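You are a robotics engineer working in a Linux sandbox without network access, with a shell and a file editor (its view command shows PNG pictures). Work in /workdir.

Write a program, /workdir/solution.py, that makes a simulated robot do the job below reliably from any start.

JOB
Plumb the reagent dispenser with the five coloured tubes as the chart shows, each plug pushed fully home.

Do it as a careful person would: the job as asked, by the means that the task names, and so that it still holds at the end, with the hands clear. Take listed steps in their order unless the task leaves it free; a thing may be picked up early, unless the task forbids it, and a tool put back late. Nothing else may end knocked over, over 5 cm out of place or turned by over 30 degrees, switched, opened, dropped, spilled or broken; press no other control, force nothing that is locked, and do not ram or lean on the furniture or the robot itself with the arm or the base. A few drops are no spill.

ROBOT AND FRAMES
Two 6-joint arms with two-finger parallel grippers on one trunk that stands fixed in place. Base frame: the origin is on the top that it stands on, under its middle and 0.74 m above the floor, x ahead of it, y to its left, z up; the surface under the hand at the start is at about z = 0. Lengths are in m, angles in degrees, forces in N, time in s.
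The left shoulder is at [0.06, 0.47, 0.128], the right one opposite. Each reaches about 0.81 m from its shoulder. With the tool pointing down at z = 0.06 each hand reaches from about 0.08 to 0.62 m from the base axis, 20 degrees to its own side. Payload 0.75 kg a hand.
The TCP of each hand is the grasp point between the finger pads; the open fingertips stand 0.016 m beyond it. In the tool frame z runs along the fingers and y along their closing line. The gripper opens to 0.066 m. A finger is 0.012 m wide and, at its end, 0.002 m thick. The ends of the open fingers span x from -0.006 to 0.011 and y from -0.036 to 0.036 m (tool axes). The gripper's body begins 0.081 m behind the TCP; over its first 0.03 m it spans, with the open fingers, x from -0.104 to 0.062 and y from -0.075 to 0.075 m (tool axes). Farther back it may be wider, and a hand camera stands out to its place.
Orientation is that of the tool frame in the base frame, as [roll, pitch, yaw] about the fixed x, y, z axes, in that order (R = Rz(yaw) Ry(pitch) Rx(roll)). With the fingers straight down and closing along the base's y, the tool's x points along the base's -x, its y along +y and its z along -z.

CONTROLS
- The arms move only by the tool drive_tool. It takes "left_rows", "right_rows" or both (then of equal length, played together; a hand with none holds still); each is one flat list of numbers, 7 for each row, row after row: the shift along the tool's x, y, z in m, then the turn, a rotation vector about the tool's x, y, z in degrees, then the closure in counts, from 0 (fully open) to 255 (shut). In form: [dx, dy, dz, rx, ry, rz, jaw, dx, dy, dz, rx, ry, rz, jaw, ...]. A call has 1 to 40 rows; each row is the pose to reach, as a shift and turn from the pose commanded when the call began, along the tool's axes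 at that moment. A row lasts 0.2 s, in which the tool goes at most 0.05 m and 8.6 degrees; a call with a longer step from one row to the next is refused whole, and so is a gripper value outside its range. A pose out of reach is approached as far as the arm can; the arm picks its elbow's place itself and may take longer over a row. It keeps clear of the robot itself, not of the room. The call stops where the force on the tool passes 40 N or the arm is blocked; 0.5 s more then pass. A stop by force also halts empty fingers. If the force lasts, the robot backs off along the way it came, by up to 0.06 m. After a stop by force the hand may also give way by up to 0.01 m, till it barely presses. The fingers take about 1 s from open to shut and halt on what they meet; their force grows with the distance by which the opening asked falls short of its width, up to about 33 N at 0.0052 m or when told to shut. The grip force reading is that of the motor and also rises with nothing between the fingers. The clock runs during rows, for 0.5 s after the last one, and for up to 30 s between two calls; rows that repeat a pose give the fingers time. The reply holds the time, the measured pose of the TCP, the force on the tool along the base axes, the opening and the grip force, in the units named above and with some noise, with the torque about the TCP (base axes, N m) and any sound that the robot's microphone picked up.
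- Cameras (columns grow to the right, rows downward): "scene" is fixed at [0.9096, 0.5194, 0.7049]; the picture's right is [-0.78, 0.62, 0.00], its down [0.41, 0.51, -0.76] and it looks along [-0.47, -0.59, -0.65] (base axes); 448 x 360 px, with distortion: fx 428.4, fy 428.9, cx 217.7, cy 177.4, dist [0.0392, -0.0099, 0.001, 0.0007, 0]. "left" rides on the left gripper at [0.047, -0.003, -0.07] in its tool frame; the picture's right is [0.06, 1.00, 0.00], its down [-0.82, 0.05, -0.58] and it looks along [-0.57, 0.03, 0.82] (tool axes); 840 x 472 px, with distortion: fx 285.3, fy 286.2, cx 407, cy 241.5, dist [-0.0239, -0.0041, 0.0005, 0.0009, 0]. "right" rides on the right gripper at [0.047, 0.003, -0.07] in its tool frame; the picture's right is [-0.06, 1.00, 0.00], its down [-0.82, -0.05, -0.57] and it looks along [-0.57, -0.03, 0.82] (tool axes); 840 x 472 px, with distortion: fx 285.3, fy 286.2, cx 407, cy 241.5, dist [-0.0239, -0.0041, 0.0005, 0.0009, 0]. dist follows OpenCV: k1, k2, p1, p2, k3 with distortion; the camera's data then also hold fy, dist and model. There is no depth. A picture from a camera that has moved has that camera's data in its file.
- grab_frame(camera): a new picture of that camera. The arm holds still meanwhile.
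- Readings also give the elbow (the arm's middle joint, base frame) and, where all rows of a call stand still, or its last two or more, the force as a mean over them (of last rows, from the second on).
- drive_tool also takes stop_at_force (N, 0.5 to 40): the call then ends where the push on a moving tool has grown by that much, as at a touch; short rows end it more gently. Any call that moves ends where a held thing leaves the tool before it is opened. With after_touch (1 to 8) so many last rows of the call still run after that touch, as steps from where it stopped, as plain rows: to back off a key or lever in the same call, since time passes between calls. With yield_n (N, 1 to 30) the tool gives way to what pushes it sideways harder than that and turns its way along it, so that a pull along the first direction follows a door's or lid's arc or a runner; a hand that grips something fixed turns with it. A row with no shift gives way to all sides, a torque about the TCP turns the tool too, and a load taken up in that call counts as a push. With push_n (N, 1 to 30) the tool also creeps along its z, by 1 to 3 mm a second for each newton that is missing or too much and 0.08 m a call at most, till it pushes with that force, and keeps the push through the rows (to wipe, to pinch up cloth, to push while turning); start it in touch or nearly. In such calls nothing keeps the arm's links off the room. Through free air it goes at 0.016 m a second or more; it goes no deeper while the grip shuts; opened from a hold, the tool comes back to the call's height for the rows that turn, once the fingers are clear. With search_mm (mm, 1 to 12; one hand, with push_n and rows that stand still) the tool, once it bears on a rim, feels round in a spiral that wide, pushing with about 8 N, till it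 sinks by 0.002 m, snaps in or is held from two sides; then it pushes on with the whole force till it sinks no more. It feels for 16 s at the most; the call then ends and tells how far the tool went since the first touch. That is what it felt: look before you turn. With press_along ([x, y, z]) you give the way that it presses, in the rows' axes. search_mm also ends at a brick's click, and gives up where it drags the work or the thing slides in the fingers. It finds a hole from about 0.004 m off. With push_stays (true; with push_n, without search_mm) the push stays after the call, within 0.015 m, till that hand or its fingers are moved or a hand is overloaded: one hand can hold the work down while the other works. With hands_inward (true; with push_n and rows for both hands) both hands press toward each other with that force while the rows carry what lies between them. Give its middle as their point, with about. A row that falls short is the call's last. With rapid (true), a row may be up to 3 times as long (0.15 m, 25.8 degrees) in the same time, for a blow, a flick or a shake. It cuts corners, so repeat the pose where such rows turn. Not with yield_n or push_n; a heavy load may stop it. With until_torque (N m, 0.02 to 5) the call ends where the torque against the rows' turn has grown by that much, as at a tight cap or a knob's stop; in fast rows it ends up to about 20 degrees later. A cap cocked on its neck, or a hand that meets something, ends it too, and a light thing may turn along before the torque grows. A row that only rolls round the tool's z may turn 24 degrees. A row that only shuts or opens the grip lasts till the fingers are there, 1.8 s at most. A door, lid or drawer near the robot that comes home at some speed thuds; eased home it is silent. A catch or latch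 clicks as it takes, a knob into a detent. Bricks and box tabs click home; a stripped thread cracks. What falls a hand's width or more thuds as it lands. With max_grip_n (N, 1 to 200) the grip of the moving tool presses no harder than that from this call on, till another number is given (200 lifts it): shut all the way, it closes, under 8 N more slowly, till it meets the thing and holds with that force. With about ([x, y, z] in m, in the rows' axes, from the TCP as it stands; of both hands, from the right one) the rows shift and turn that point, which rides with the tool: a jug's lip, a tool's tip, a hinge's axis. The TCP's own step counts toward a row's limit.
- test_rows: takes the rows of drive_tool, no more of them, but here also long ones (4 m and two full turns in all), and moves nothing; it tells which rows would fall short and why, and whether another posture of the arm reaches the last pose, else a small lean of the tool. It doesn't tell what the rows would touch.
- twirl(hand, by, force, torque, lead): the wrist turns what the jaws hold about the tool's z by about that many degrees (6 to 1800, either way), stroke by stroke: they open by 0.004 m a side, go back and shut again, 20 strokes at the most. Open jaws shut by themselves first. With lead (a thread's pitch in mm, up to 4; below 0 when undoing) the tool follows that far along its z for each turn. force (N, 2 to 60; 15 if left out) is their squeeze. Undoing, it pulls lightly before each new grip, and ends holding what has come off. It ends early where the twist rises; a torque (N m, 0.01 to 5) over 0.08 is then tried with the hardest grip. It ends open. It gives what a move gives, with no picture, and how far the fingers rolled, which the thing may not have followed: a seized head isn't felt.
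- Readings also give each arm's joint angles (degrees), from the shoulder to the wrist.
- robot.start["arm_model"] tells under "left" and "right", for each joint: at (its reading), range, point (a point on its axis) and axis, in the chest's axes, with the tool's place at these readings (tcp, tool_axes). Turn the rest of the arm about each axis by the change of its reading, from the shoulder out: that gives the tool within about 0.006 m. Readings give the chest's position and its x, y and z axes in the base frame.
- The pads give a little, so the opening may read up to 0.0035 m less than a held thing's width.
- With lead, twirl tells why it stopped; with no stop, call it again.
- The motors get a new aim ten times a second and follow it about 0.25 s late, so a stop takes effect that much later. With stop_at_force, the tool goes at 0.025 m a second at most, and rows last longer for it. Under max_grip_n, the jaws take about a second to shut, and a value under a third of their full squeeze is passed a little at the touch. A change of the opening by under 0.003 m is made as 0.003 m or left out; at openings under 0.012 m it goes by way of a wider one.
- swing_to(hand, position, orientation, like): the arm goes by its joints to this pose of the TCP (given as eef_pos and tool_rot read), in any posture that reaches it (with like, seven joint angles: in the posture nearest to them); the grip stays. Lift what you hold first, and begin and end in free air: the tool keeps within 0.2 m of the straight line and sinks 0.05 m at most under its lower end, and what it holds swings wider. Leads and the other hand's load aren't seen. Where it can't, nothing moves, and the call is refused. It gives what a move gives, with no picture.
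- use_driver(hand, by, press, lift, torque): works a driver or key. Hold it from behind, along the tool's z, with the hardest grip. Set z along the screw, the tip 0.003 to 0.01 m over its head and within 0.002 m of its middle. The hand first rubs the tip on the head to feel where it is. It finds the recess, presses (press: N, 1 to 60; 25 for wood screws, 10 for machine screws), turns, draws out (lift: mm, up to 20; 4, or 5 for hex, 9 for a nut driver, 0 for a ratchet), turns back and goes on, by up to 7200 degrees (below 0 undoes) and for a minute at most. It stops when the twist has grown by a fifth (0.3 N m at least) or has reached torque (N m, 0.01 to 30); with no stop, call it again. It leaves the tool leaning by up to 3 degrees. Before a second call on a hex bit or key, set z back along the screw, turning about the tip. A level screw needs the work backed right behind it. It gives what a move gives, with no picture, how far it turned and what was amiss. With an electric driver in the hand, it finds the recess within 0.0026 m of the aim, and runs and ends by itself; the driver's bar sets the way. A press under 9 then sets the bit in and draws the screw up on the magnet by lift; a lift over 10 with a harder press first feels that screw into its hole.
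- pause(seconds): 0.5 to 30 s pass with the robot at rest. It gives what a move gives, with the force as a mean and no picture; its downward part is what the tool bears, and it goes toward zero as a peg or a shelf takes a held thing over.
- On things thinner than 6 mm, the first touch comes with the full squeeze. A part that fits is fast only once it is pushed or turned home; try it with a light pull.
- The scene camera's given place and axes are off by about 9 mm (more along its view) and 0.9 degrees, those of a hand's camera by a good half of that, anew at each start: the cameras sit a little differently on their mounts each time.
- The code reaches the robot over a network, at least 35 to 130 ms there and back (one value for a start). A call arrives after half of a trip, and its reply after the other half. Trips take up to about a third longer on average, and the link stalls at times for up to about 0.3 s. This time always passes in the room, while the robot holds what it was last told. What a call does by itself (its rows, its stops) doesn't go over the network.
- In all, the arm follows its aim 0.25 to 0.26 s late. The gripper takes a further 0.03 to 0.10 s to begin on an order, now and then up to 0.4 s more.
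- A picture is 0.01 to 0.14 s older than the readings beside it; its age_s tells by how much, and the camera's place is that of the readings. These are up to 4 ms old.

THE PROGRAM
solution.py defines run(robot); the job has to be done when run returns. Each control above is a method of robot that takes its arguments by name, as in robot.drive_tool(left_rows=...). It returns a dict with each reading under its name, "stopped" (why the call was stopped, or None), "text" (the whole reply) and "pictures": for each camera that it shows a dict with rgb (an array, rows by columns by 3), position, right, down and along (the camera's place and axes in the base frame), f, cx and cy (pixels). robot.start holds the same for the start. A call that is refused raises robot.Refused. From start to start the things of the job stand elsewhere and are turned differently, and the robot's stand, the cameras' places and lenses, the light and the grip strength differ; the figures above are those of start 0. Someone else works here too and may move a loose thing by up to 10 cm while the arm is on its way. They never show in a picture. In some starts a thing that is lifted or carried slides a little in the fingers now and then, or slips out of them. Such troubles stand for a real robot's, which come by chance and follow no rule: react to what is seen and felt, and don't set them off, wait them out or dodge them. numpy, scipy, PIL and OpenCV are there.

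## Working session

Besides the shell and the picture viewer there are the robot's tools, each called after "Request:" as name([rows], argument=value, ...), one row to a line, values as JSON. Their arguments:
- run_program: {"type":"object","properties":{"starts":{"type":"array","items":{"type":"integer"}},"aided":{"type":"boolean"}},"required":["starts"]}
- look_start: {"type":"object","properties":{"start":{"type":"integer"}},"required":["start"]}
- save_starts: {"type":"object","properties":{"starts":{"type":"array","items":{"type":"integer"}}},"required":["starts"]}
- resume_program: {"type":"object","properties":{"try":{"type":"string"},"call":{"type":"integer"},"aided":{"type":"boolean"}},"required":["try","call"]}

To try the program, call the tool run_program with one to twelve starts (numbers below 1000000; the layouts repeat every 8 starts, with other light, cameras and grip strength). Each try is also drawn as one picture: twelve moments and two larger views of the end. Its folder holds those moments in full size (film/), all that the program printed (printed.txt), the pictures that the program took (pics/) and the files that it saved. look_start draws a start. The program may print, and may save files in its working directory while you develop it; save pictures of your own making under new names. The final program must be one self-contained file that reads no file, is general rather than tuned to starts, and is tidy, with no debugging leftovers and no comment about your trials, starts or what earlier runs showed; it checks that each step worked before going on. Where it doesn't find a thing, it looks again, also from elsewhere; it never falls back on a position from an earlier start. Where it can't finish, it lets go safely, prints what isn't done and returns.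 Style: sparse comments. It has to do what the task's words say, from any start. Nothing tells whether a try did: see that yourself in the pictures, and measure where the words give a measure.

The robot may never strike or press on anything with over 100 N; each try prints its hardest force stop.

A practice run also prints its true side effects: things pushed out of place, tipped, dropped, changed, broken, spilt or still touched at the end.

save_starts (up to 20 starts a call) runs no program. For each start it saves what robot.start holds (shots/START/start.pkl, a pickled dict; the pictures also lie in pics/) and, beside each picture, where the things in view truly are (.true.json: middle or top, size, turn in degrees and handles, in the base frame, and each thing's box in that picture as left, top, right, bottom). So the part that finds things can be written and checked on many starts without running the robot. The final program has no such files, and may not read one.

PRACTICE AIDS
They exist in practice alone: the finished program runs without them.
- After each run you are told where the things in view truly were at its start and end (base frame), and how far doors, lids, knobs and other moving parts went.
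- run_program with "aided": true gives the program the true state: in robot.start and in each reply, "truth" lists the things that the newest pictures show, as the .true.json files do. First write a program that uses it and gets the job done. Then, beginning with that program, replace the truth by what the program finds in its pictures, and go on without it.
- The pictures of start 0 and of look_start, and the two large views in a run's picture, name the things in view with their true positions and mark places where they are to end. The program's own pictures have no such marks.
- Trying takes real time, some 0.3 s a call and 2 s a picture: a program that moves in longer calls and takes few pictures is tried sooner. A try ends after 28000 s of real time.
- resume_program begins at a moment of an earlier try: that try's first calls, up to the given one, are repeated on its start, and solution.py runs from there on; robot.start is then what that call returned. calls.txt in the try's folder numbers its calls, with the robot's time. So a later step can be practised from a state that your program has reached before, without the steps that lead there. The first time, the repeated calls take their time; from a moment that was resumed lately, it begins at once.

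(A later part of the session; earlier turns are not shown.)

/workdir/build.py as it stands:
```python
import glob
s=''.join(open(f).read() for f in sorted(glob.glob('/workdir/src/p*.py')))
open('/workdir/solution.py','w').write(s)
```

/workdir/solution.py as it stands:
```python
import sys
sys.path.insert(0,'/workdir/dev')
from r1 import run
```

```bash
cd /workdir; cat src/p9_job.py | head -330
```

```text
# ---------------------------------------------------------------- the job

PROBES = 0.001 * np.array([(1.3, 0), (2.9, 0), (-0.3, 0), (1.6, 0), (4.2, 0), (-1.6, 0), (1.6, 1.5), (1.6, -1.5), (3.2, 0)])
FORCES = (8, 11, 14, 17, 20, 23, 26)
PLUG_GAP = (0.0115, 0.0175)
CATCHING_GAP = 0.036


class Tube:
    """What is known of one tube; `ports` tells which arm takes which port, in their order."""

    def __init__(self, colour, ports, plugs):
        self.colour, self.ports, self.missed, self.way_back, self.regrips = colour, ports, [], [], 0
        a, b = (mouth(port) for port in ports.values())
        self.middle = (a + b) / 2
        self.place = plugs[0].frame.p if plugs else self.middle * [0, 1, 0] + [0.14, 0, 0]
        self.length = 0.23 + 0.77 * abs(a[1] - b[1])
        self.between_tails, self.tether = self.length - 2 * norm(TAIL), self.length - 0.1

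    def partner(self, port):
        return next(other for other in self.ports.values() if other != port)

    def arm_for(self, port):
        return next(arm for arm, own in self.ports.items() if own == port)


class Job:
    def __init__(self, robot):
        self.link = Link(robot)
        self.arms = [Arm(self.link, side) for side in SIDES]
        self.room = Room(self.arms)
        self.survey, self.planner = Survey(self.link, self.room), Planner(self.room)
        self.tubes, self.unsure = [], {}

    # ---- taking hold and letting go

    def grab(self, arm, plug):
        expected = arm.tool.inverse() @ plug.frame
        arm.grip(0)
        if not PLUG_GAP[0] < arm.gap < PLUG_GAP[1]:
            raise Trouble("the fingers did not close on the plug")
        arm.held = Plug(plug.colour, plug_frame(expected.p * [1, 0, 1], expected.R[:, 2] * [1, 0, 1], expected.R[:, 0]))
        arm.leans = [arm.held.lean]

    def close_in(self, arm, plug, frame, grasp, last=0.02):
        """From a stand-off, homes in on the plug by eye and takes it; the last look is from `last` metres back."""
        first = None
        for back in (0.05, 0.02, last, last, last):
            arm.settle((frame @ grasp).back(back), 0.002, 1 if back else 2)
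            before, plug = plug, follow_plug(plug, arm.look())
            if plug is None or (plug.lying and (norm(plug.frame.p - before.frame.p) > 0.009 or angle(plug.axis, before.axis) > 20)):
                raise Trouble("the plug is no longer where it was")
            first = first or plug
            if norm(plug.frame.p - first.frame.p) > 0.035:
                raise Trouble("the plug moves away from the hand")
            frame = plug_frame(plug.frame.p, plug.axis * [1, 1, not plug.lying], frame.R[:, 0])
            if back == last and norm(plug.frame.p - before.frame.p) < 0.004:
                break
        arm.settle(frame @ grasp, tries=2)
        self.grab(arm, plug)

    @staticmethod
    def inspect(arm):
        """Measures how the plug sits in the fingers, unless it is hidden; returns the picture."""
        view, colour = arm.look(), arm.held.colour
        if arm.gap < PLUG_GAP[0]:
            raise Trouble("the plug slipped out of the fingers")
        own = view.at(arm.mount)
        own.mask = np.zeros_like(view.mask)
        fit = fit_held(own, arm.held)
        if fit.match > 0.37:
            # The camera sees the plug side on, so one picture can misjudge its lean.
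            plug = Plug(colour, fit.frame)
            arm.leans = arm.leans[-2:] + [plug.lean]
            arm.held = Plug(colour, refine_plug([own], colour, plug.tipped(np.median(arm.leans)).frame, 0.003, 1, (3, 2, 2), True).frame)
        return view

    def takers(self, tube):
        """The port for which each arm would take a loose plug of the tube."""
        seated = self.seated(tube)
        if not seated:
            return tube.ports
        port = tube.partner(seated[0])
        return {arm: port for arm in self.arms if arm is tube.arm_for(port) or self.planner.seat_room(arm, grasp_pose(), port, seated[0]) > 0.003}

    def suits(self, tube, arm, grasp, well=False):
        """Whether the arm can plug in what it holds with this grasp; `well` asks for about as good a grasp as any."""
        port = self.takers(tube).get(arm)
        if port is None:
            return False
        spare, best = (self.planner.seat_room(arm, one, port, tube.partner(port)) for one in (grasp, grasp_pose()))
        return spare > -0.001 and (not well or (41 < angle(grasp.R[:, 2], UP) < 68 and spare > min(0.002, best - 0.004)))

    def ways_to_pick(self, tube, plugs):
        ways, takers = [], self.takers(tube)
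        for arm, plug in itertools.product(self.arms, plugs):
            others = [Post((0, 0), BODY_RADIUS, (-0.012, 0.02), p.frame) for p in plugs if p is not plug]
            missed = sum(norm(plug.frame.p - place) < 0.015 for place in tube.missed)
            port = takers.get(arm) or next(iter(takers.values()))
            for cost, frame, grasp in self.planner.grasps_for(arm, plug, port, tube.partner(port), others=others)[:8]:
                ways.append((cost + missed * (2 + 2 * self.room.random.random()), arm, plug, frame, grasp))
        return sorted(ways, key=lambda way: way[0])

    def pick(self, tube, choosy=False):
        """Takes a loose plug of the tube; when `choosy`, only if it is soon found and can be gripped well enough to be plugged in."""
        ways, seated = [], self.seated(tube)
        for plugs in itertools.islice(self.survey.search(tube.colour, tube.place), 4 if choosy else None):
            if seated and plugs:
                plugs = plugs[:1]
                self.room.thicket.span(tube.colour, [seat_frame(seated[0], 0).out(TAIL), plugs[0].frame.out(TAIL)], tube.between_tails)
                for view in self.survey.views:
                    self.room.thicket.carve(view, self.room.screens())
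            if ways := self.ways_to_pick(tube, plugs):
                break
        ways = [way for way in ways if not choosy or self.suits(tube, way[1], way[-1])]
        for _, arm, plug, frame, grasp in ways[:4]:
            self.survey.make_way(arm)
            path = self.room.route({arm: arm.chain.solve((frame @ grasp).back(0.05))})
            if path is not None:
                break
        else:
            raise Trouble("no loose plug within reach")
        self.room.thicket.drop(tube.colour)
        tube.place = plug.frame.p
        tube.missed.append(plug.frame.p)
        sides = finger_room(frame, [other for other in plugs if other is not plug]) if grasp.R[1, 1] ** 2 > 0.99 else (OPEN / 2,) * 2
        arm.grip(sum(sides))
        follow([arm], path)
        self.close_in(arm, plug, frame, grasp.shifted([0, (sides[1] - sides[0]) / 2, 0]))
        tube.missed.pop()
        arm.slide(arm.tool.back(0.02).shifted(0.02 * UP))
        self.inspect(arm)

    def reins(self, tube, arm):
        """A test for paths of the arm that keeps the tube slack, where its other end is fixed or held."""
        other = self.room.other(arm)
        ends = [seat_frame(port, 0).out(TAIL) for port in self.seated(tube)] + ([other.tail(other.q)] if other.held else [])
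        if not ends:
            return None
        most = max(tube.tether - 0.015, norm(arm.tail(arm.q) - ends[0]) + 0.004)
        return lambda paths: most - norm(arm.tail(paths[arm]) - ends[0])

    def lay_down(self, tube, arm):
        """Puts the held plug on the table; unless the other hand has the tube too, so that it can be gripped well from there."""
        reins, seated, other = self.reins(tube, arm), self.seated(tube), self.room.other(arm)
        if not reins and arm.tool.p[2] < 0.8 * tube.length:
            with contextlib.suppress(Trouble):
                self.dangle(tube, arm)
        origin = other.tail(other.q) if other.held else mouth(seated[0]) if seated else tube.place
        takers = [] if other.held else self.takers(tube)
        tools = self.planner.resting_poses(arm, takers, origin, (0.55 if reins else 0.9) * tube.length, self.survey.litter)
        slack = (tool for tool in tools if not reins or reins({arm: arm.chain.solve(tool)}) > 0.01)
        for tool in itertools.islice(slack, 10):
            path = self.room.route({arm: arm.chain.solve(tool.shifted(0.03 * UP))}, leeway=reins, effort=150)
            if path is not None:
                break
        else:
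            raise Trouble("no room to lay the plug down")
        follow([arm], path, 0.025)
        arm.settle(tool, 0.002, 2)
        tube.place = arm.tool.out(PAD) * [1, 1, 0]
        self.let_go(arm)
        self.withdraw(arm)

    def hand_over(self, tube, arm):
        """Leaves the tube to the other hand, so that this one can take its plug afresh."""
        tube.regrips += 1
        if tube.way_back:
            path, tube.way_back = np.array(tube.way_back), []
            follow(list(tube.ports), path, 0.025)
        if self.room.other(arm).tool.p[2] - arm.tool.p[2] < 0.6 * tube.length:
            self.lay_down(tube, arm)
        else:
            tube.place = arm.tool.out(PAD)
            tube.missed.append(tube.place)
            self.let_go(arm)

    @staticmethod
    def let_go(arm):
        arm.grip(0.027)
        arm.slide(arm.tool.back(0.035), 0.012)

    def withdraw(self, arm):
        """Draws the hand out from under the tube that it has let go of, as straight back as there is room."""
        ways = []
        for k, (back, up) in enumerate(((0.07, 0), (0.06, 0.025), (0.045, 0.05), (0.03, 0.07), (0, 0.08))):
            path = arm.chain.solve(arm.tool.line_to(arm.tool.back(back).shifted(up * UP)))
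            if arm.chain.slack(path).min() > -2 and self.room.clearance(arm, path).min() > min(self.room.clearance(arm, arm.q) - 0.002, 0.005):
                ways.append((0.3 * k + 100 * self.room.brush(arm, path).sum(-1).mean(), path))
        if ways:
            follow([arm], min(ways, key=lambda way: way[0])[1][:, None], 0.02)

    def give_way(self, tube, arm):
        """Parks the empty hand without taking it through the tube."""
        ends = [seat_frame(port, 0).out(TAIL) for port in self.seated(tube)] + [other.tail(other.q) for other in self.holders()]
        if len(ends) == 2:
            self.room.thicket.span(tube.colour, ends, tube.between_tails)
        elif self.holders():
            self.room.thicket.span(tube.colour, [ends[0], tube.place], norm(ends[0] - tube.place) + 0.01)
        try:
            self.survey.park(arm)
        finally:
            if len(self.seated(tube)) < 2:
                self.room.thicket.drop(tube.colour)

    # ---- getting the second plug into the other hand

    def hoist(self, holder, goal):
        """Rises to the goal's height as steeply as it can, so that the tube is not dragged over the others."""
        shoulder = holder.chain.shoulder.p
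        for part in (0, 0.25, 0.5, 0.75):
            place = goal.p + (1 - part) * (holder.tool.p - goal.p) * [1, 1, 0]
            q = holder.chain.solve(Pose(place, rz(heading(place - shoulder) - heading(goal.p - shoulder)) @ goal.R))
            able = holder.chain.slack(q) > 0 and self.room.clearance(holder, q) > 0.02
            path = self.room.route({holder: q}, 0.03, effort=0) if able and norm(place - goal.p) > 0.05 else None
            if path is not None:
                follow([holder], path, 0.025)
                return

    def plugging_posture(self, tube, arm):
        port = tube.ports[arm]
        return arm.chain.solve(self.planner.best_seat(arm, port, grasp_pose(), tube.partner(port))[0] @ grasp_pose())

    def present(self, tube, holder, rotations, offsets):
        """Holds the tube so that its free plug hangs where the other hand can get at it."""
        near = self.plugging_posture(tube, self.room.other(holder))
        for tool, place in self.planner.hanging_holds(holder, rotations, offsets, tube.middle, near, tube.missed)[:6]:
            q = holder.chain.solve(tool)
            if self.room.route({holder: q}, 0.03) is not None:
                if tool.p[2] > holder.tool.p[2] + 0.08:
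                    self.hoist(holder, tool)
                self.room.go({holder: q}, 0.025, margin=0.03)
                tube.place = place
                return
        raise Trouble("no room to let the tube hang")

    def dangle(self, tube, holder):
        g = grid(yaw=np.arange(-120, 121, 15), pitch=(-15, 0, 15, 30, 50), roll=np.arange(0, 360, 30))
        rotations = rz(g["yaw"]) @ ry(90 + g["pitch"]) @ rz(g["roll"])
        rotations = rotations[(rotations @ holder.held.axis)[:, 2] > -0.05]
        axes = rotations @ holder.held.axis
        bend = np.radians(angle(axes, UP))[:, None] / 2
        hang = (0.15 * (1 - np.cos(bend)) - tube.length) * UP - 0.11 * np.sin(bend) * level(heading(axes))
        self.present(tube, holder, rotations, rotations @ holder.held.frame.p + hang)

    def still_view(self, arm, view, colour):
        """Waits till the tube has stopped swinging; returns a picture from where the arm is."""
        for seconds in (0.5, 8, 8, 8, 8):
            self.link.wait(seconds)
            before, view = view, arm.look()
            if np.sum((view.layer(colour) > 0.6) & (before.gaps(colour) > 2.5)) < 25:
                break
        return view

    def spot_hanging(self, tube, catcher, place, near):
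        """The plug that hangs near this place, and the course of its tube."""
        holder = self.room.other(catcher)
        top = holder.tail(holder.q)
        tools, cost = self.planner.catch_costs(catcher, place, near)
        best = tools[np.argmin(cost)]
        facing, views = heading(best.R[:, 2]), []
        self.room.hanging = [Post(place[:2], 0.05, (0, top[2]))]
        for wide, rise in ((40, 0), (45, 0), (60, 0), (90, 0.08), (180, 0.08)):
            postures = self.room.viewpoints(catcher, place + rise * UP, (0.2, 0.27), (20, 55), (facing - wide, facing + wide), 4000, catcher.chain.solve(best), wide)
            eyes = [view.pose.p for view in views] + [9 * UP]
            view = self.survey.view(catcher, postures[cdist((catcher.chain.tool(postures) @ catcher.mount).p, eyes).min(1) > 0.07])
            if view is not None:
                views = views[-2:] + [view if views else self.still_view(catcher, view, tube.colour)]
                for plug in self.survey.plugs_in(views, tube.colour) if views[1:] else []:
                    hangs = norm(plug.frame.p - top) < tube.length and plug.frame.p[2] < top[2] - 0.06
                    if hangs and (rise or norm((plug.frame.p - place)[:2]) < 0.1):
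                        self.room.hanging = []
                        return plug, hanging_tube(views, plug, top)
        raise Trouble("the free plug was not found")

    def take_hanging(self, tube, holder, catcher):
        port, near = tube.ports[catcher], self.plugging_posture(tube, catcher)
        for good in (4.5, 7, np.inf):
            plug, cord = self.spot_hanging(tube, catcher, tube.place, near)
            ways = [] if plug.lying else self.planner.grasps_for(catcher, plug, port, tube.partner(port), cord=cord, near=near)
            self.room.hanging = [cord, Post(plug.frame.p[:2], 0.012, (0, plug.frame.p[2]))]
            paths = ((self.room.route({catcher: catcher.chain.solve((frame @ grasp).back(0.05))}), frame, grasp) for cost, frame, grasp in ways[:4] if cost < good)
            if way := next((way for way in paths if way[0] is not None), None):
                break
            if norm((plug.frame.p - holder.tool.p)[:2]) > 0.12:
                raise Trouble("the hanging tube has caught on something")
            turns = rz(np.arange(-45, 46, 15))
            offset = plug.frame.p - holder.tool.p - 0.03 * UP * (plug.frame.p[2] < 0.03)
            self.survey.park(catcher)
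            self.room.hanging = []
            self.present(tube, holder, turns @ holder.tool.R, turns @ offset)
        else:
            raise Trouble("the free plug is out of reach")
        path, frame, grasp = way
        catcher.grip(CATCHING_GAP)
        follow([catcher], path)
        try:
            self.close_in(catcher, plug, frame, grasp, last=0)
        except Trouble:
            catcher.grip(CATCHING_GAP)
            catcher.slide(catcher.tool.back(0.05))
            raise

    def catch(self, tube, holder):
        """Lets the tube hang from one hand and takes its free plug with the other."""
        catcher, tube.way_back = self.room.other(holder), []
        self.give_way(tube, catcher)
        self.dangle(tube, holder)
        try:
            self.take_hanging(tube, holder, catcher)
        except Trouble:
            tube.missed.append(tube.place)
            self.survey.make_way(holder)
            raise
        finally:
            self.room.hanging = []
        for arm in self.arms:
            self.inspect(arm)
        tube.tether = max(norm(holder.tail(holder.q) - catcher.tail(catcher.q)), 0.6 * tube.length)

    # ---- plugging in

    def carry(self, tube, first):
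        """Takes the first arm's plug over its port, while the other hand follows with its own as near as it may."""
        second, port = self.room.other(first), tube.ports[first]
        later = tube.partner(port)
        seat, _ = self.planner.best_seat(first, port, first.grasp, later, first.q)
        hover = (seat @ first.grasp).shifted(HOVER * UP)
```

```bash
cd /workdir; cat src/p9_job.py | tail -n +331; cat dev/full.py dev/core.py dev/spy.py
```

```text
        busy = first.chain.solve(Pose([hover.p + 0.02 * UP, hover.p - HOVER * UP, hover.back(0.06).p], [hover.R] * 3))

        def reins(limits, paths):
            """The tube stays slack, and leads to neither hand's camera side nor behind it, for it would wind round the hand."""
            span = norm(first.tail(paths[first]) - second.tail(paths[second]))
            spare = [tube.tether + 0.004 - span]
            for arm, other in ((first, second), (second, first)):
                lead = unit((arm.chain.tool(paths[arm]).inverse() @ Pose(other.tail(paths[other]))).p)[:, [0, 2]] * [1, -1]
                most = np.maximum(lead[-1], lead[0] - 4 * (span[0] - span[:, None])) + 0.05
                spare.append(0.1 * (np.maximum(limits, most) - lead).min(1))
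            return np.min(spare, 0)

        postures = self.planner.waiting_postures(second, later, port, busy, tube.tether)
        for limits, drag, count in (((0.15, 0.3), 0.0005, 4), ((0.5, 0.35), 0.0005, 4), ((0.5, 0.45), 0.0015, 3), ((1, 1), 0.0015, 5)):
            for q in postures[:count]:
                path = self.room.route({first: busy[0], second: q}, leeway=functools.partial(reins, limits), most_drag=drag)
                if path is not None:
                    follow([first, second], path, 0.025)
                    tube.way_back[:0] = list(path[::-1])
                    return seat
        raise Trouble("no clear way to the ports")

    def follow_on(self, tube, arm, port):
        """Takes the second plug of a tube over its port."""
        seat, _ = self.planner.best_seat(arm, port, arm.grasp, tube.partner(port), arm.q)
        self.room.go({arm: arm.chain.solve((seat @ arm.grasp).shifted((HOVER + 0.02) * UP))}, 0.025, leeway=self.reins(tube, arm))
        return seat

    def locate(self, arm, port):
        """What has to be put before the arm's poses to make them true near this port."""
        view = self.inspect(arm)
        body = Post((0, 0), BODY_RADIUS + 0.001, (-0.02, BODY_HALF + 0.001))
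        nose = Post((0, 0), NOSE.radius + 0.001, (0, NOSE.z[1] + 0.001))
        fit = sight_port(view, port, self.room.plugged, [part.placed(arm.tool @ arm.held.frame) for part in (body, nose)])
        return fit.frame @ view.pose.inverse() if fit.found > 14 else Pose()

    def align(self, arm, port, seat):
        """Brings the plug's nose over the bore by eye; returns the seat and the tool's pose for it, as the arm's readings have them."""
        home = seat @ arm.grasp
        for attempt in range(5):
            arm.settle(home.shifted(HOVER * UP), 0.001, 2)
            goal = self.locate(arm, port).inverse() @ seat
            tilt = (goal @ arm.grasp).step_to(arm.tool)[3:]
            # The plug has some play between the pads, so the last of its tilt is only halved.
            tip = goal.out(NOSE.z[1] * UP)
            home = Pose(tip, turn(tilt * (0.5 if attempt else 0))) @ (goal @ arm.grasp).shifted(-tip)
            miss = (arm.tool @ arm.held.frame).out(NOSE.z[1] * UP) - tip - HOVER * UP
            if norm(miss) < 0.0035 and norm(tilt) < np.radians(4 + 1.5 * attempt):
                return goal, home
        raise Trouble(f"the plug could not be lined up with {port}")

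    @staticmethod
    def height(arm, goal):
        return (arm.tool @ arm.held.frame).p[2] - goal.p[2]

    def find_bore(self, arm, port, seat):
        """Feels for the bore with light pushes till the nose is in it; returns the seat as the arm's own readings have it."""
        for attempt, (ahead, aside) in enumerate(PROBES):
            if attempt % 3 == 0:
                arm.leans = arm.leans[-1:] if attempt else arm.leans
                goal, aligned = self.align(arm, port, seat)
            home = aligned.shifted(goal.R @ [-ahead, aside, 0])
            arm.settle(home.shifted(0.013 * UP), 0.0007, 2)
            arm.press(home.shifted(0.01 * UP), 1)
            arm.press(home.shifted(0.0085 * UP), 4)
            if 0.0082 < self.height(arm, goal) < 0.0102:
                arm.press(home.shifted(0.0075 * UP), 7)
            if self.height(arm, goal) < 0.0082:
                self.inspect(arm)
                if angle(arm.tool.R @ arm.held.axis, -UP) > 18:
                    raise Trouble("the plug has tipped in the fingers")
                if self.height(arm, goal) < 0.0092:
                    return goal
        raise Trouble(f"the bore of {port} was not found")

    def insert(self, tube, arm, port, seat):
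        self.link.heard, tube.place = "", mouth(port) * [0, 1, 0] + [0.06, 0, 0]
        try:
            goal = self.find_bore(arm, port, seat)
        except Trouble:
            arm.slide(arm.tool.shifted(0.02 * UP))
            raise
        self.room.plugged[port], self.unsure[port] = tube.colour, arm
        self.push_home(arm, port, goal, fresh=True)

    def push_home(self, arm, port, goal, fresh=False):
        """Pushes harder and harder, lets go and checks by eye; a plug that is `fresh` in its port has to be heard to snap home."""
        home = goal @ arm.grasp
        home = home.shifted((arm.tool.p - home.p) * [1, 1, 0])
        try:
            for force in FORCES:
                if "snap" not in self.link.heard and self.height(arm, goal) > -0.004:
                    arm.press(home.shifted(max(self.height(arm, goal) - 0.003, -0.001) * UP), force)
            arm.press(arm.tool, 0)
        finally:
            self.let_go(arm)
        height, _ = self.examine(arm, port)
        self.withdraw(arm)
        snapped = "snap" in self.link.heard
        if not (snapped if height is None else height < HOME and (snapped or not fresh)):
            raise Trouble(f"the plug in {port} is not home")
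        del self.unsure[port]

    def examine(self, arm, port):
        """How far the plug in the port is from home (None if unseen), and the correction for the arm's poses."""
        view = arm.look()
        true = view.at(sight_port(view, port, self.room.plugged, []).frame)
        return standing_height(true, port, self.room.plugged[port]), true.pose @ view.pose.inverse()

    def retake(self, tube, arm, port):
        """Grips the plug that is in the port; returns its seat as the arm's own readings have it."""
        seat, _ = self.planner.best_seat(arm, port, grasp_pose(), tube.partner(port), arm.q)
        if not self.room.other(arm).held:
            self.survey.make_way(arm)
        arm.grip(0.027)
        self.room.go({arm: arm.chain.solve((seat @ grasp_pose()).back(0.04))})
        height, correction = self.examine(arm, port)
        goal = correction.inverse() @ seat
        plug = Plug(tube.colour, goal.shifted(max(height or 0, 0) * UP))
        arm.settle((plug.frame @ grasp_pose()).back(0.015), 0.002, 1)
        arm.settle(plug.frame @ grasp_pose(), tries=2)
        try:
            self.grab(arm, plug)
        except Trouble:
            if height is None and arm.gap < PLUG_GAP[0]:
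                self.forget(port)
            self.let_go(arm)
            raise
        self.link.heard = ""
        return goal

    def forget(self, port):
        del self.room.plugged[port]
        self.unsure.pop(port, None)

    def unplug(self, tube, arm, port):
        if port.startswith("bottle"):
            raise Trouble(f"pulling the plug would lift {port}")
        goal = self.retake(tube, arm, port)
        self.unsure[port], start = arm, arm.tool
        for force in FORCES:
            arm.press(start.shifted((self.height(arm, goal) + 0.003) * UP), -force)
            if self.height(arm, goal) > 0.008:
                break
        else:
            self.let_go(arm)
            raise Trouble(f"the plug in {port} does not come out")
        self.forget(port)
        arm.slide(start.shifted(0.035 * UP), 0.01)
        self.inspect(arm)

    # ---- the course of the work

    def seated(self, tube):
        return [port for port in tube.ports.values() if port in self.room.plugged]

    def holders(self):
        return [arm for arm in self.arms if arm.held]

    def done(self, tube):
        return all(port in self.room.plugged and port not in self.unsure for port in tube.ports.values())

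    def advance(self, tube, stuck):
        """Does the next step for the tube from whatever state it is in; when `stuck` there, goes a step back instead."""
        seated, holders, first = self.seated(tube), self.holders(), next(iter(tube.ports))
        unsure = [port for port in seated if port in self.unsure]
        poor = [arm for arm in holders if stuck or not self.suits(tube, arm, arm.grasp, not seated and tube.regrips < 2)]
        if unsure and not stuck:
            self.push_home(self.unsure[unsure[0]], unsure[0], self.retake(tube, self.unsure[unsure[0]], unsure[0]))
        elif unsure:
            self.unplug(tube, self.unsure.pop(unsure[0]), unsure[0])
        elif seated and holders:
            self.give_way(tube, self.room.other(holders[0]))
            if poor:
                self.lay_down(tube, holders[0])
            else:
                port = tube.partner(seated[0])
                self.insert(tube, holders[0], port, self.follow_on(tube, holders[0], port))
        elif seated and stuck and not seated[0].startswith("bottle"):
            self.unplug(tube, tube.arm_for(seated[0]), seated[0])
        elif not holders:
            self.pick(tube, choosy=bool(seated) and not seated[0].startswith("bottle"))
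        elif len(holders) == 2 and poor:
            self.hand_over(tube, first if stuck and tube.way_back else min(poor, key=lambda arm: arm.tool.p[2]))
        elif len(holders) == 2:
            self.insert(tube, first, tube.ports[first], self.carry(tube, first))
        elif stuck:
            self.lay_down(tube, holders[0])
            tube.missed.append(tube.place + BODY_FLAT * UP)
        else:
            self.catch(tube, holders[0])

    def recover(self, tube):
        """Notes which hands have lost their plugs, and opens them."""
        self.room.hanging = []
        if len(self.seated(tube)) < 2:
            self.room.thicket.drop(tube.colour)
        for arm in self.arms:
            if arm.jaw == 255 and not (arm.held and arm.gap > PLUG_GAP[0]):
                with contextlib.suppress(Trouble):
                    arm.grip(OPEN)

    def plumb(self, tube):
        failures, setbacks, tube.regrips = collections.Counter(), 0, 0
        for _ in range(30):
            if self.done(tube) or setbacks >= 12:
                break
            state = len(self.seated(tube)), len(self.holders()), sum(port in self.unsure for port in tube.ports.values())
            stuck = failures[state] >= (5 if state == (0, 1, 0) else 2)
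            try:
                self.advance(tube, stuck)
                failures[state] = 0
            except Trouble as trouble:
                print(f"{tube.colour} tube: {trouble}")
                failures[state], setbacks = 0 if stuck else failures[state] + 1, setbacks + 1
                self.recover(tube)
        self.clear_hands(tube)

    def clear_hands(self, tube):
        for arm in self.holders():
            try:
                self.lay_down(tube, arm)
            except Trouble:
                with contextlib.suppress(Trouble):
                    arm.grip(OPEN)
        for arm in self.arms + self.arms:
            with contextlib.suppress(Trouble):
                self.give_way(tube, arm)

    def trace(self):
        """Learns anew where the fitted tubes run."""
        for tube in self.tubes:
            self.room.thicket.drop(tube.colour)
            if len(self.seated(tube)) == 2:
                self.room.thicket.span(tube.colour, [seat_frame(port, 0).out(TAIL) for port in self.seated(tube)], tube.between_tails)
        with contextlib.suppress(Trouble):
            self.survey.trace()

    def check_ports(self):
        """Marks as unsure the plugs that aren't seen to be home."""
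        for port, height in self.survey.gauge().items():
            if height is not None and height > HOME:
                self.unsure[port] = next(tube.arm_for(port) for tube in self.tubes if port in tube.ports.values())

    def prepare(self):
        for last in (False, False, True):
            try:
                wanted = self.survey.begin()
                break
            except Trouble:
                if last:
                    raise
        plugs, stacked = self.survey.find_tubes()
        self.tubes = [Tube(colour, ports, plugs[colour]) for colour, ports in self.planner.schedule(wanted, plugs, stacked)]

    def work(self):
        self.prepare()
        for _ in range(3):
            for tube in self.tubes:
                if not self.done(tube):
                    self.plumb(tube)
                    self.trace()
            self.check_ports()
            if all(self.done(tube) for tube in self.tubes):
                return

    def retire(self):
        for tube in self.tubes:
            if any(arm.held.colour == tube.colour for arm in self.holders()):
                self.clear_hands(tube)
        for arm in self.arms + self.arms:
            with contextlib.suppress(Trouble):
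                self.survey.park(arm)


def run(robot):
    job = Job(robot)
    try:
        job.work()
    except (Trouble, ValueError, IndexError) as trouble:
        print(f"Stopped: {trouble}")
    job.retire()
    missing = [colour for colour in COLOURS if not any(tube.colour == colour and job.done(tube) for tube in job.tubes)]
    print(f"Not plumbed: {', '.join(missing)}" if missing else "All five tubes are plumbed.")
from spy import *
def run(robot):
    fresh(robot)
    try: core.run(robot)
    except Exception: print('CAP' if Rec.calls>=Rec.cap else traceback.format_exc()[-900:])
    finish()
import glob
for _f in sorted(glob.glob('/workdir/src/p*.py')): exec(compile(open(_f).read(),_f,'exec'),globals())
np.set_printoptions(precision=4,suppress=True,linewidth=170)
import pickle,json,time
from rec import *
import re
VERB=[1]
def truth(job,col):
    return [((np.array(t['centre'])-Rec.F).round(3).tolist(),t['yaw'],t['tilt']) for t in job.link.readings.get('truth',[]) if t['name']==col+' plug']
def true_lean(arm):
    T=[t for t in truth(Rec.job,arm.held.colour) if norm(t[0]-arm.tool.out(PAD))<.03]
    if not T: return ''
    leans=np.arange(-180,180,1.); err=np.abs(angle(ry(leans)[...,2]@arm.tool.R.T,-UP)-T[0][2])
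    return '/'.join(f'{leans[i]:.0f}' for i in range(360) if err[i]<=err[i-1] and err[i]<err[(i+1)%360])
def P_(*a,**k): print(*a,**k,file=Rec.log,flush=True)
def spy():
    Rec.ims=[]; Rec.log=open('log.txt','w'); Rec.presses=[]
    if hasattr(Job,'_spied'): return
    Job._spied=1
    f0=core.follow_plug; i0=Job.inspect; s0=Job.spot_hanging; l0=Job.locate; p0=core.sight_port; h0=core.standing_height; pr0=Arm.press; a0=Job.advance
    def follow_plug(plug,view):
        r=f0(plug,view)
        if r is None: Rec.ims.append(label(crop(view,plug.frame.p,[plug.frame],100,2),f'lost {view.n}')); return r
        P_(' follow',view.n,(plug.frame.step_to(r.frame)*D6).round(1),'tilt',round(angle(r.axis,-UP))); return r
    ra0=core.fit_held
    def fit_held(*a): f=ra0(*a); Rec.shares.append(f'{Plug(0,f.frame).lean:.0f}/{f.match:.2f}'); return f
    core.fit_held=fit_held; Rec.shares=[]
    sc0=Planner.schedule
    def schedule(self,wanted,plugs,stacked): r=sc0(self,wanted,plugs,stacked); P_('stacked',stacked,[(c,{a.side[0]:p for a,p in ps.items()}) for c,ps in r]); return r
    Planner.schedule=schedule
    def inspect(arm):
        Rec.shares=[]; h=arm.held.frame; v=i0(arm); g=arm.grasp; P_(' held',arm.side[0],v.n,'gap',arm.gap,'pad',(g.out(PAD)*1e3).round(1),'lean',angle(g.R[:,2],UP).round(1),'chg',round(norm(h.p-arm.held.frame.p)*1e3,1),angle(h.R[:,2],arm.held.axis).round(1),*Rec.shares,'T',true_lean(arm))
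        return v
    def spot(self,tube,c,place,near):
        p,cord=s0(self,tube,c,place,near); o=self.room.other(c); H=o.tool@o.held.frame; port=tube.ports[c]; w=self.planner.grasps_for(c,p,port,tube.partner(port),cord=cord,near=near)
        P_(' hanging want',place.round(3),'at',p.frame.p.round(3),'held',o.side[0],H.p.round(3),H.R[:,2].round(2),'tilt',round(angle(p.axis,-UP)),'cost',w and round(w[0][0],1),'lean',w and round(angle(w[0][2].R[:,2],UP)),'clear',w and round(self.room.free(c,c.chain.solve(w[0][1]@w[0][2]),[cord],gap=.036)*1e3))
        return p,cord
    def sight_port(view,port,plugged,screens):
        f=p0(view,port,plugged,screens); Rec.last=(view,f,screens,plugged); return f
    def locate(self,arm,port):
        fix=l0(self,arm,port); v,f,sc,pl=Rec.last; P=fix@arm.tool@arm.held.frame; tip=P.out(NOSE.z[1]*UP)-mouth(port); d=level(heading(f.frame.R[:,2]))
        P_(' port',port,'hd',round(heading(P.R[:,2]-fix.R@arm.tool.R[:,2])),'fix',(v.pose.step_to(f.frame)*D6).round(1),f.found,round(f.share,2),'tip',(np.array([tip@d,tip@np.cross(UP,d),tip[2]])*1e3).round(1),'tilt',angle(P.R[:,2],-UP).round(1))
        w=v.at(f.frame); im=canvas(w,3)
        for g in dispenser_edges(w.pose.p,pl,[s.placed(fix) for s in sc]): dots(im,w,g.points,(0,255,0),3)
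        for g in plug_edges(P.into(w.pose.p),arm.held.colour,True): dots(im,w,P.out(g.points),(255,0,255),3)
        u=(w.project(mouth(port)+.008*UP)*3).astype(int).clip(0,[2500,1400]); Rec.ims.append(label(cv2.copyMakeBorder(im,300,300,300,300,0)[u[1]+100:u[1]+500,u[0]+100:u[0]+500][::-1,::-1].copy(),f'{port} {v.n}'))
        return fix
    def standing_height(view,port,colour):
        r=h0(view,port,colour); s=seat_frame(port,0).p; tr=[round((t[0][2]-s[2])*1e3,1) for t in truth(Rec.job,colour) if norm(t[0]-s)<.012]
        P_(' home',port,view.n,r and round(r*1e3,1),'true',[float(x) for x in tr],f'd{norm(s-view.pose.p)*100:.0f} e{90-angle(view.pose.p-s,UP):.0f}'); Rec.homes.append(r and round(r*1e3,1))
        if r is None or r>.0015: Rec.ims.append(label(crop(view,mouth(port),[seat_frame(port,0)],100,2)[::-1,::-1].copy(),f'home {view.n}'))
        return r
    def press(self,pose,force):
        n=len(self.link.heard); pr0(self,pose,force); P=self.tool@self.held.frame; port=min(PORTS,key=lambda p:abs(PORTS[p][0]-P.p[1])); P_(f' [{force}N',round((P.p[2]-seat_frame(port,0).p[2])*1e3,1),self.link.heard[n+7:]+']',end='')
        if force==1: Rec.presses.append(port)
    def advance(self,tube,stuck):
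        check(self); P_(f'\n## call {Rec.calls} t={self.link.readings["time"]:.0f} cpu={time.process_time()-Rec.t0:.0f}',tube.colour,'seated',self.seated(tube),'held',[a.side[0] for a in self.holders()],'unsure',list(self.unsure),'STUCK'*stuck)
        try: a0(self,tube,stuck)
        except Trouble as e:
            P_('\n TROUBLE',Rec.calls,e,truth(self,tube.colour),[l.split(', in ')[-1] for l in traceback.format_exc().splitlines() if 'src/p' in l]); print(f'@{Rec.calls}',end=' '); Rec.troubles+=1
            if Rec.troubles>=Rec.most: Rec.cap=0
            raise
    t0=Survey.trace; g0=Survey.gauge; go0=core.follow
    def trace(self):
        n=Rec.pics; c=time.process_time(); t0(self); P_('\n traced',list(range(n+1,Rec.pics+1)),{k:len(v) for k,v in self.room.thicket.cells.items()},'cpu',round(time.process_time()-c))
        Rec.orthos.append(ortho(self.room.thicket.cells)); mont.mont(Rec.orthos[-6:],'o.png',3,.7)
    def gauge(self):
        n=Rec.pics; r=g0(self); P_('\n gauged',Rec.pics-n,{k:v and round(float(v)*1e3,1) for k,v in r.items()}); print('gauge',Rec.pics-n,[v and round(float(v)*1e3,1) for v in r.values()]); return r
    def follow(arms,path,pace=.035):
        room=Rec.job.room; p=dense(np.concatenate([[[a.q for a in arms]],path]),3.)
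        for k,a in enumerate(arms):
            b=room.brush(a,p[:,k],0); d=np.sum(b*norm(np.gradient(room.spheres(a,p[:,k])[0],axis=0)))
            if d>1e-4: P_(f' <drag {a.side[0]} c{Rec.calls} {d*1e6:.0f} deepest {b.max()*1e3:.0f}>',end='')
        go0(arms,path,pace)
        if any(a.aim is None for a in arms): P_(f' <OFF c{Rec.calls}',*[(a.q-path[-1,k]).round(1) for k,a in enumerate(arms)],'>',end='')
    ld0=Job.let_go
    def let_go(arm):
        if arm.held: P=arm.tool@arm.held.frame; P.p[2]<.06 and P_(' laid',arm.side[0],P.p.round(3),round(heading(P.R[:,2])),'dip',round(angle(P.R[:,2],UP)-90))
        ld0(arm)
    Job.let_go=staticmethod(let_go)
    sv0=Job.still_view
    def still_view(self,arm,view,colour):
        n=Rec.pics; v=sv0(self,arm,view,colour); Rec.pics-n>1 and P_(f' <swinging {Rec.pics-n}>',end=''); return v
    Job.still_view=still_view
    d0=core.drive
    def drive(arms,aims):
        try: d0(arms,aims)
        except Trouble as e: P_(f' <DRIVE c{Rec.calls} {e}>',end=''); print(f'<c{Rec.calls} {e}>',end=' '); raise
    core.drive=drive
    j0=Job.__init__
    def init(self,robot): j0(self,robot); Rec.job=self
    Job.__init__=init
    Survey.trace=trace; Survey.gauge=gauge; core.follow=follow; Rec.orthos=[]
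    Rec.homes=[]
    core.standing_height=standing_height; Arm.press=press; Job.advance=advance
    core.follow_plug=follow_plug; Job.inspect=staticmethod(inspect); Job.spot_hanging=spot; Job.locate=locate; core.sight_port=sight_port
def label(im,t): cv2.putText(im,t,(4,24),0,.8,(0,255,255),2); return im
def frame_of(shot): return np.array([.125,.05,0]) if shot%8 in(1,6,7) else np.array([.375,0,0])
def resume(robot,d,n):
    shot=int(d.split('start')[1]); patch(robot,f'/workdir/runs/{d}/start.pkl',n); spy(); link=Link(robot); job=load(f'/workdir/runs/{d}/state{n}.pkl',link); Rec.F=frame_of(shot); Rec.job=job; return upgrade(job,d)
def fresh(robot):
    pickle.dump(dict(robot.start),open('start.pkl','wb')); patch(robot); spy(); Rec.F=frame_of(int(os.getcwd().split('start')[1]))
def finish(cols=6,s=.6):
    if Rec.ims: mont.mont(Rec.ims[-30:],'m.png',cols,s)
    import collections; import resource; print('MB',resource.getrusage(resource.RUSAGE_SELF).ru_maxrss//1000,'calls',Rec.calls,'cpu',round(time.process_time()-Rec.t0),'pecks',list(collections.Counter(Rec.presses).values()),'homes',[float(h) if h is not None else h for h in Rec.homes])
class Dummy:
    def __init__(s,r): s.readings=r; s.heard=''
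def off(d,n):
    d=glob.glob(f'/workdir/runs/{d}*')[0]; r=pickle.load(open(f'{d}/read{n}.pkl','rb')); return upgrade(load(f'{d}/state{n}.pkl',Dummy(r)),os.path.basename(d))
def check(job):
    fv=[a.finger_views for a in job.arms]; job.room.thicket.field=None
    for a in job.arms: a.finger_views=[None]*4
    save(job); pickle.dump({k:v for k,v in job.link.readings.items() if k!='pictures'},open(f'read{Rec.calls}.pkl','wb'))
    for a,f in zip(job.arms,fv): a.finger_views=f
def brief(r,a):
    s=a.side; return f"t={r['time']} stop={r['stopped']} F={r[s+'_wrist_force']} w={r[s+'_width']} "+' '.join(l for l in r['text'].split('\n') if not l.startswith(('left','right','chest','time')))

def upgrade(job,d):
    if not hasattr(job.room,'thicket'):
        job.room.thicket=Thicket(); L=pickle.load(open(f'/workdir/runs/{d}/looks.pkl','rb'))
        for a in job.arms: a.wide_view=oldview(f'/workdir/runs/{d}',[e['n'] for e in L if e['side']==a.side and e['gap']>.06][0])
        for t in job.tubes: t.between_tails=t.length-.07
    for t in job.tubes: t.regrips=getattr(t,"regrips",0); t.way_back=getattr(t,"way_back",[])
    if not hasattr(job.survey,'decoys'): job.survey.decoys={t.colour:[(job.survey.swatches[COLOURS.index(t.colour)],.025)]+[(mouth(p)-.013*UP,CAP_RADIUS) for p in t.ports.values() if p.startswith('bottle')] for t in job.tubes}
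    return job
BGR={'red':(0,0,255),'yellow':(0,200,220),'blue':(255,60,0),'green':(0,160,0),'orange':(0,120,255)}
def ortho(clouds,arms=()):
    im=np.full((2*340,760,3),255,np.uint8)
    def px(p,k): return (int(400+p[1]*1000),int(170+p[0]*1000)) if k==0 else (int(400+p[1]*1000),int(670-p[2]*1000))
    for k in (0,1):
        for b in (PLATE,VALVE,PUMP,RACK,NOZZLE_HEAD): cv2.rectangle(im,px(b.lo,k),px(b.hi,k),(160,160,160),1)
        for port in PORTS: cv2.circle(im,px(mouth(port),k),8,(100,100,100),1)
        for c,P in clouds.items():
            for p in P: cv2.circle(im,px(p,k),2,BGR[c],-1)
        for C,R in arms:
            for p,r in zip(C,R): cv2.circle(im,px(p,k),int(r*1000),(200,0,200),1)
    return im
```

```bash
cd /workdir; python build.py; python -c "import solution; print('ok')"; cp -r src tmp/src_v8; df -h /workdir | tail -1; du -sh runs
```

```text
ok
/dev/vda        252G  7.0G   75G   9% /
5.3G	runs
```

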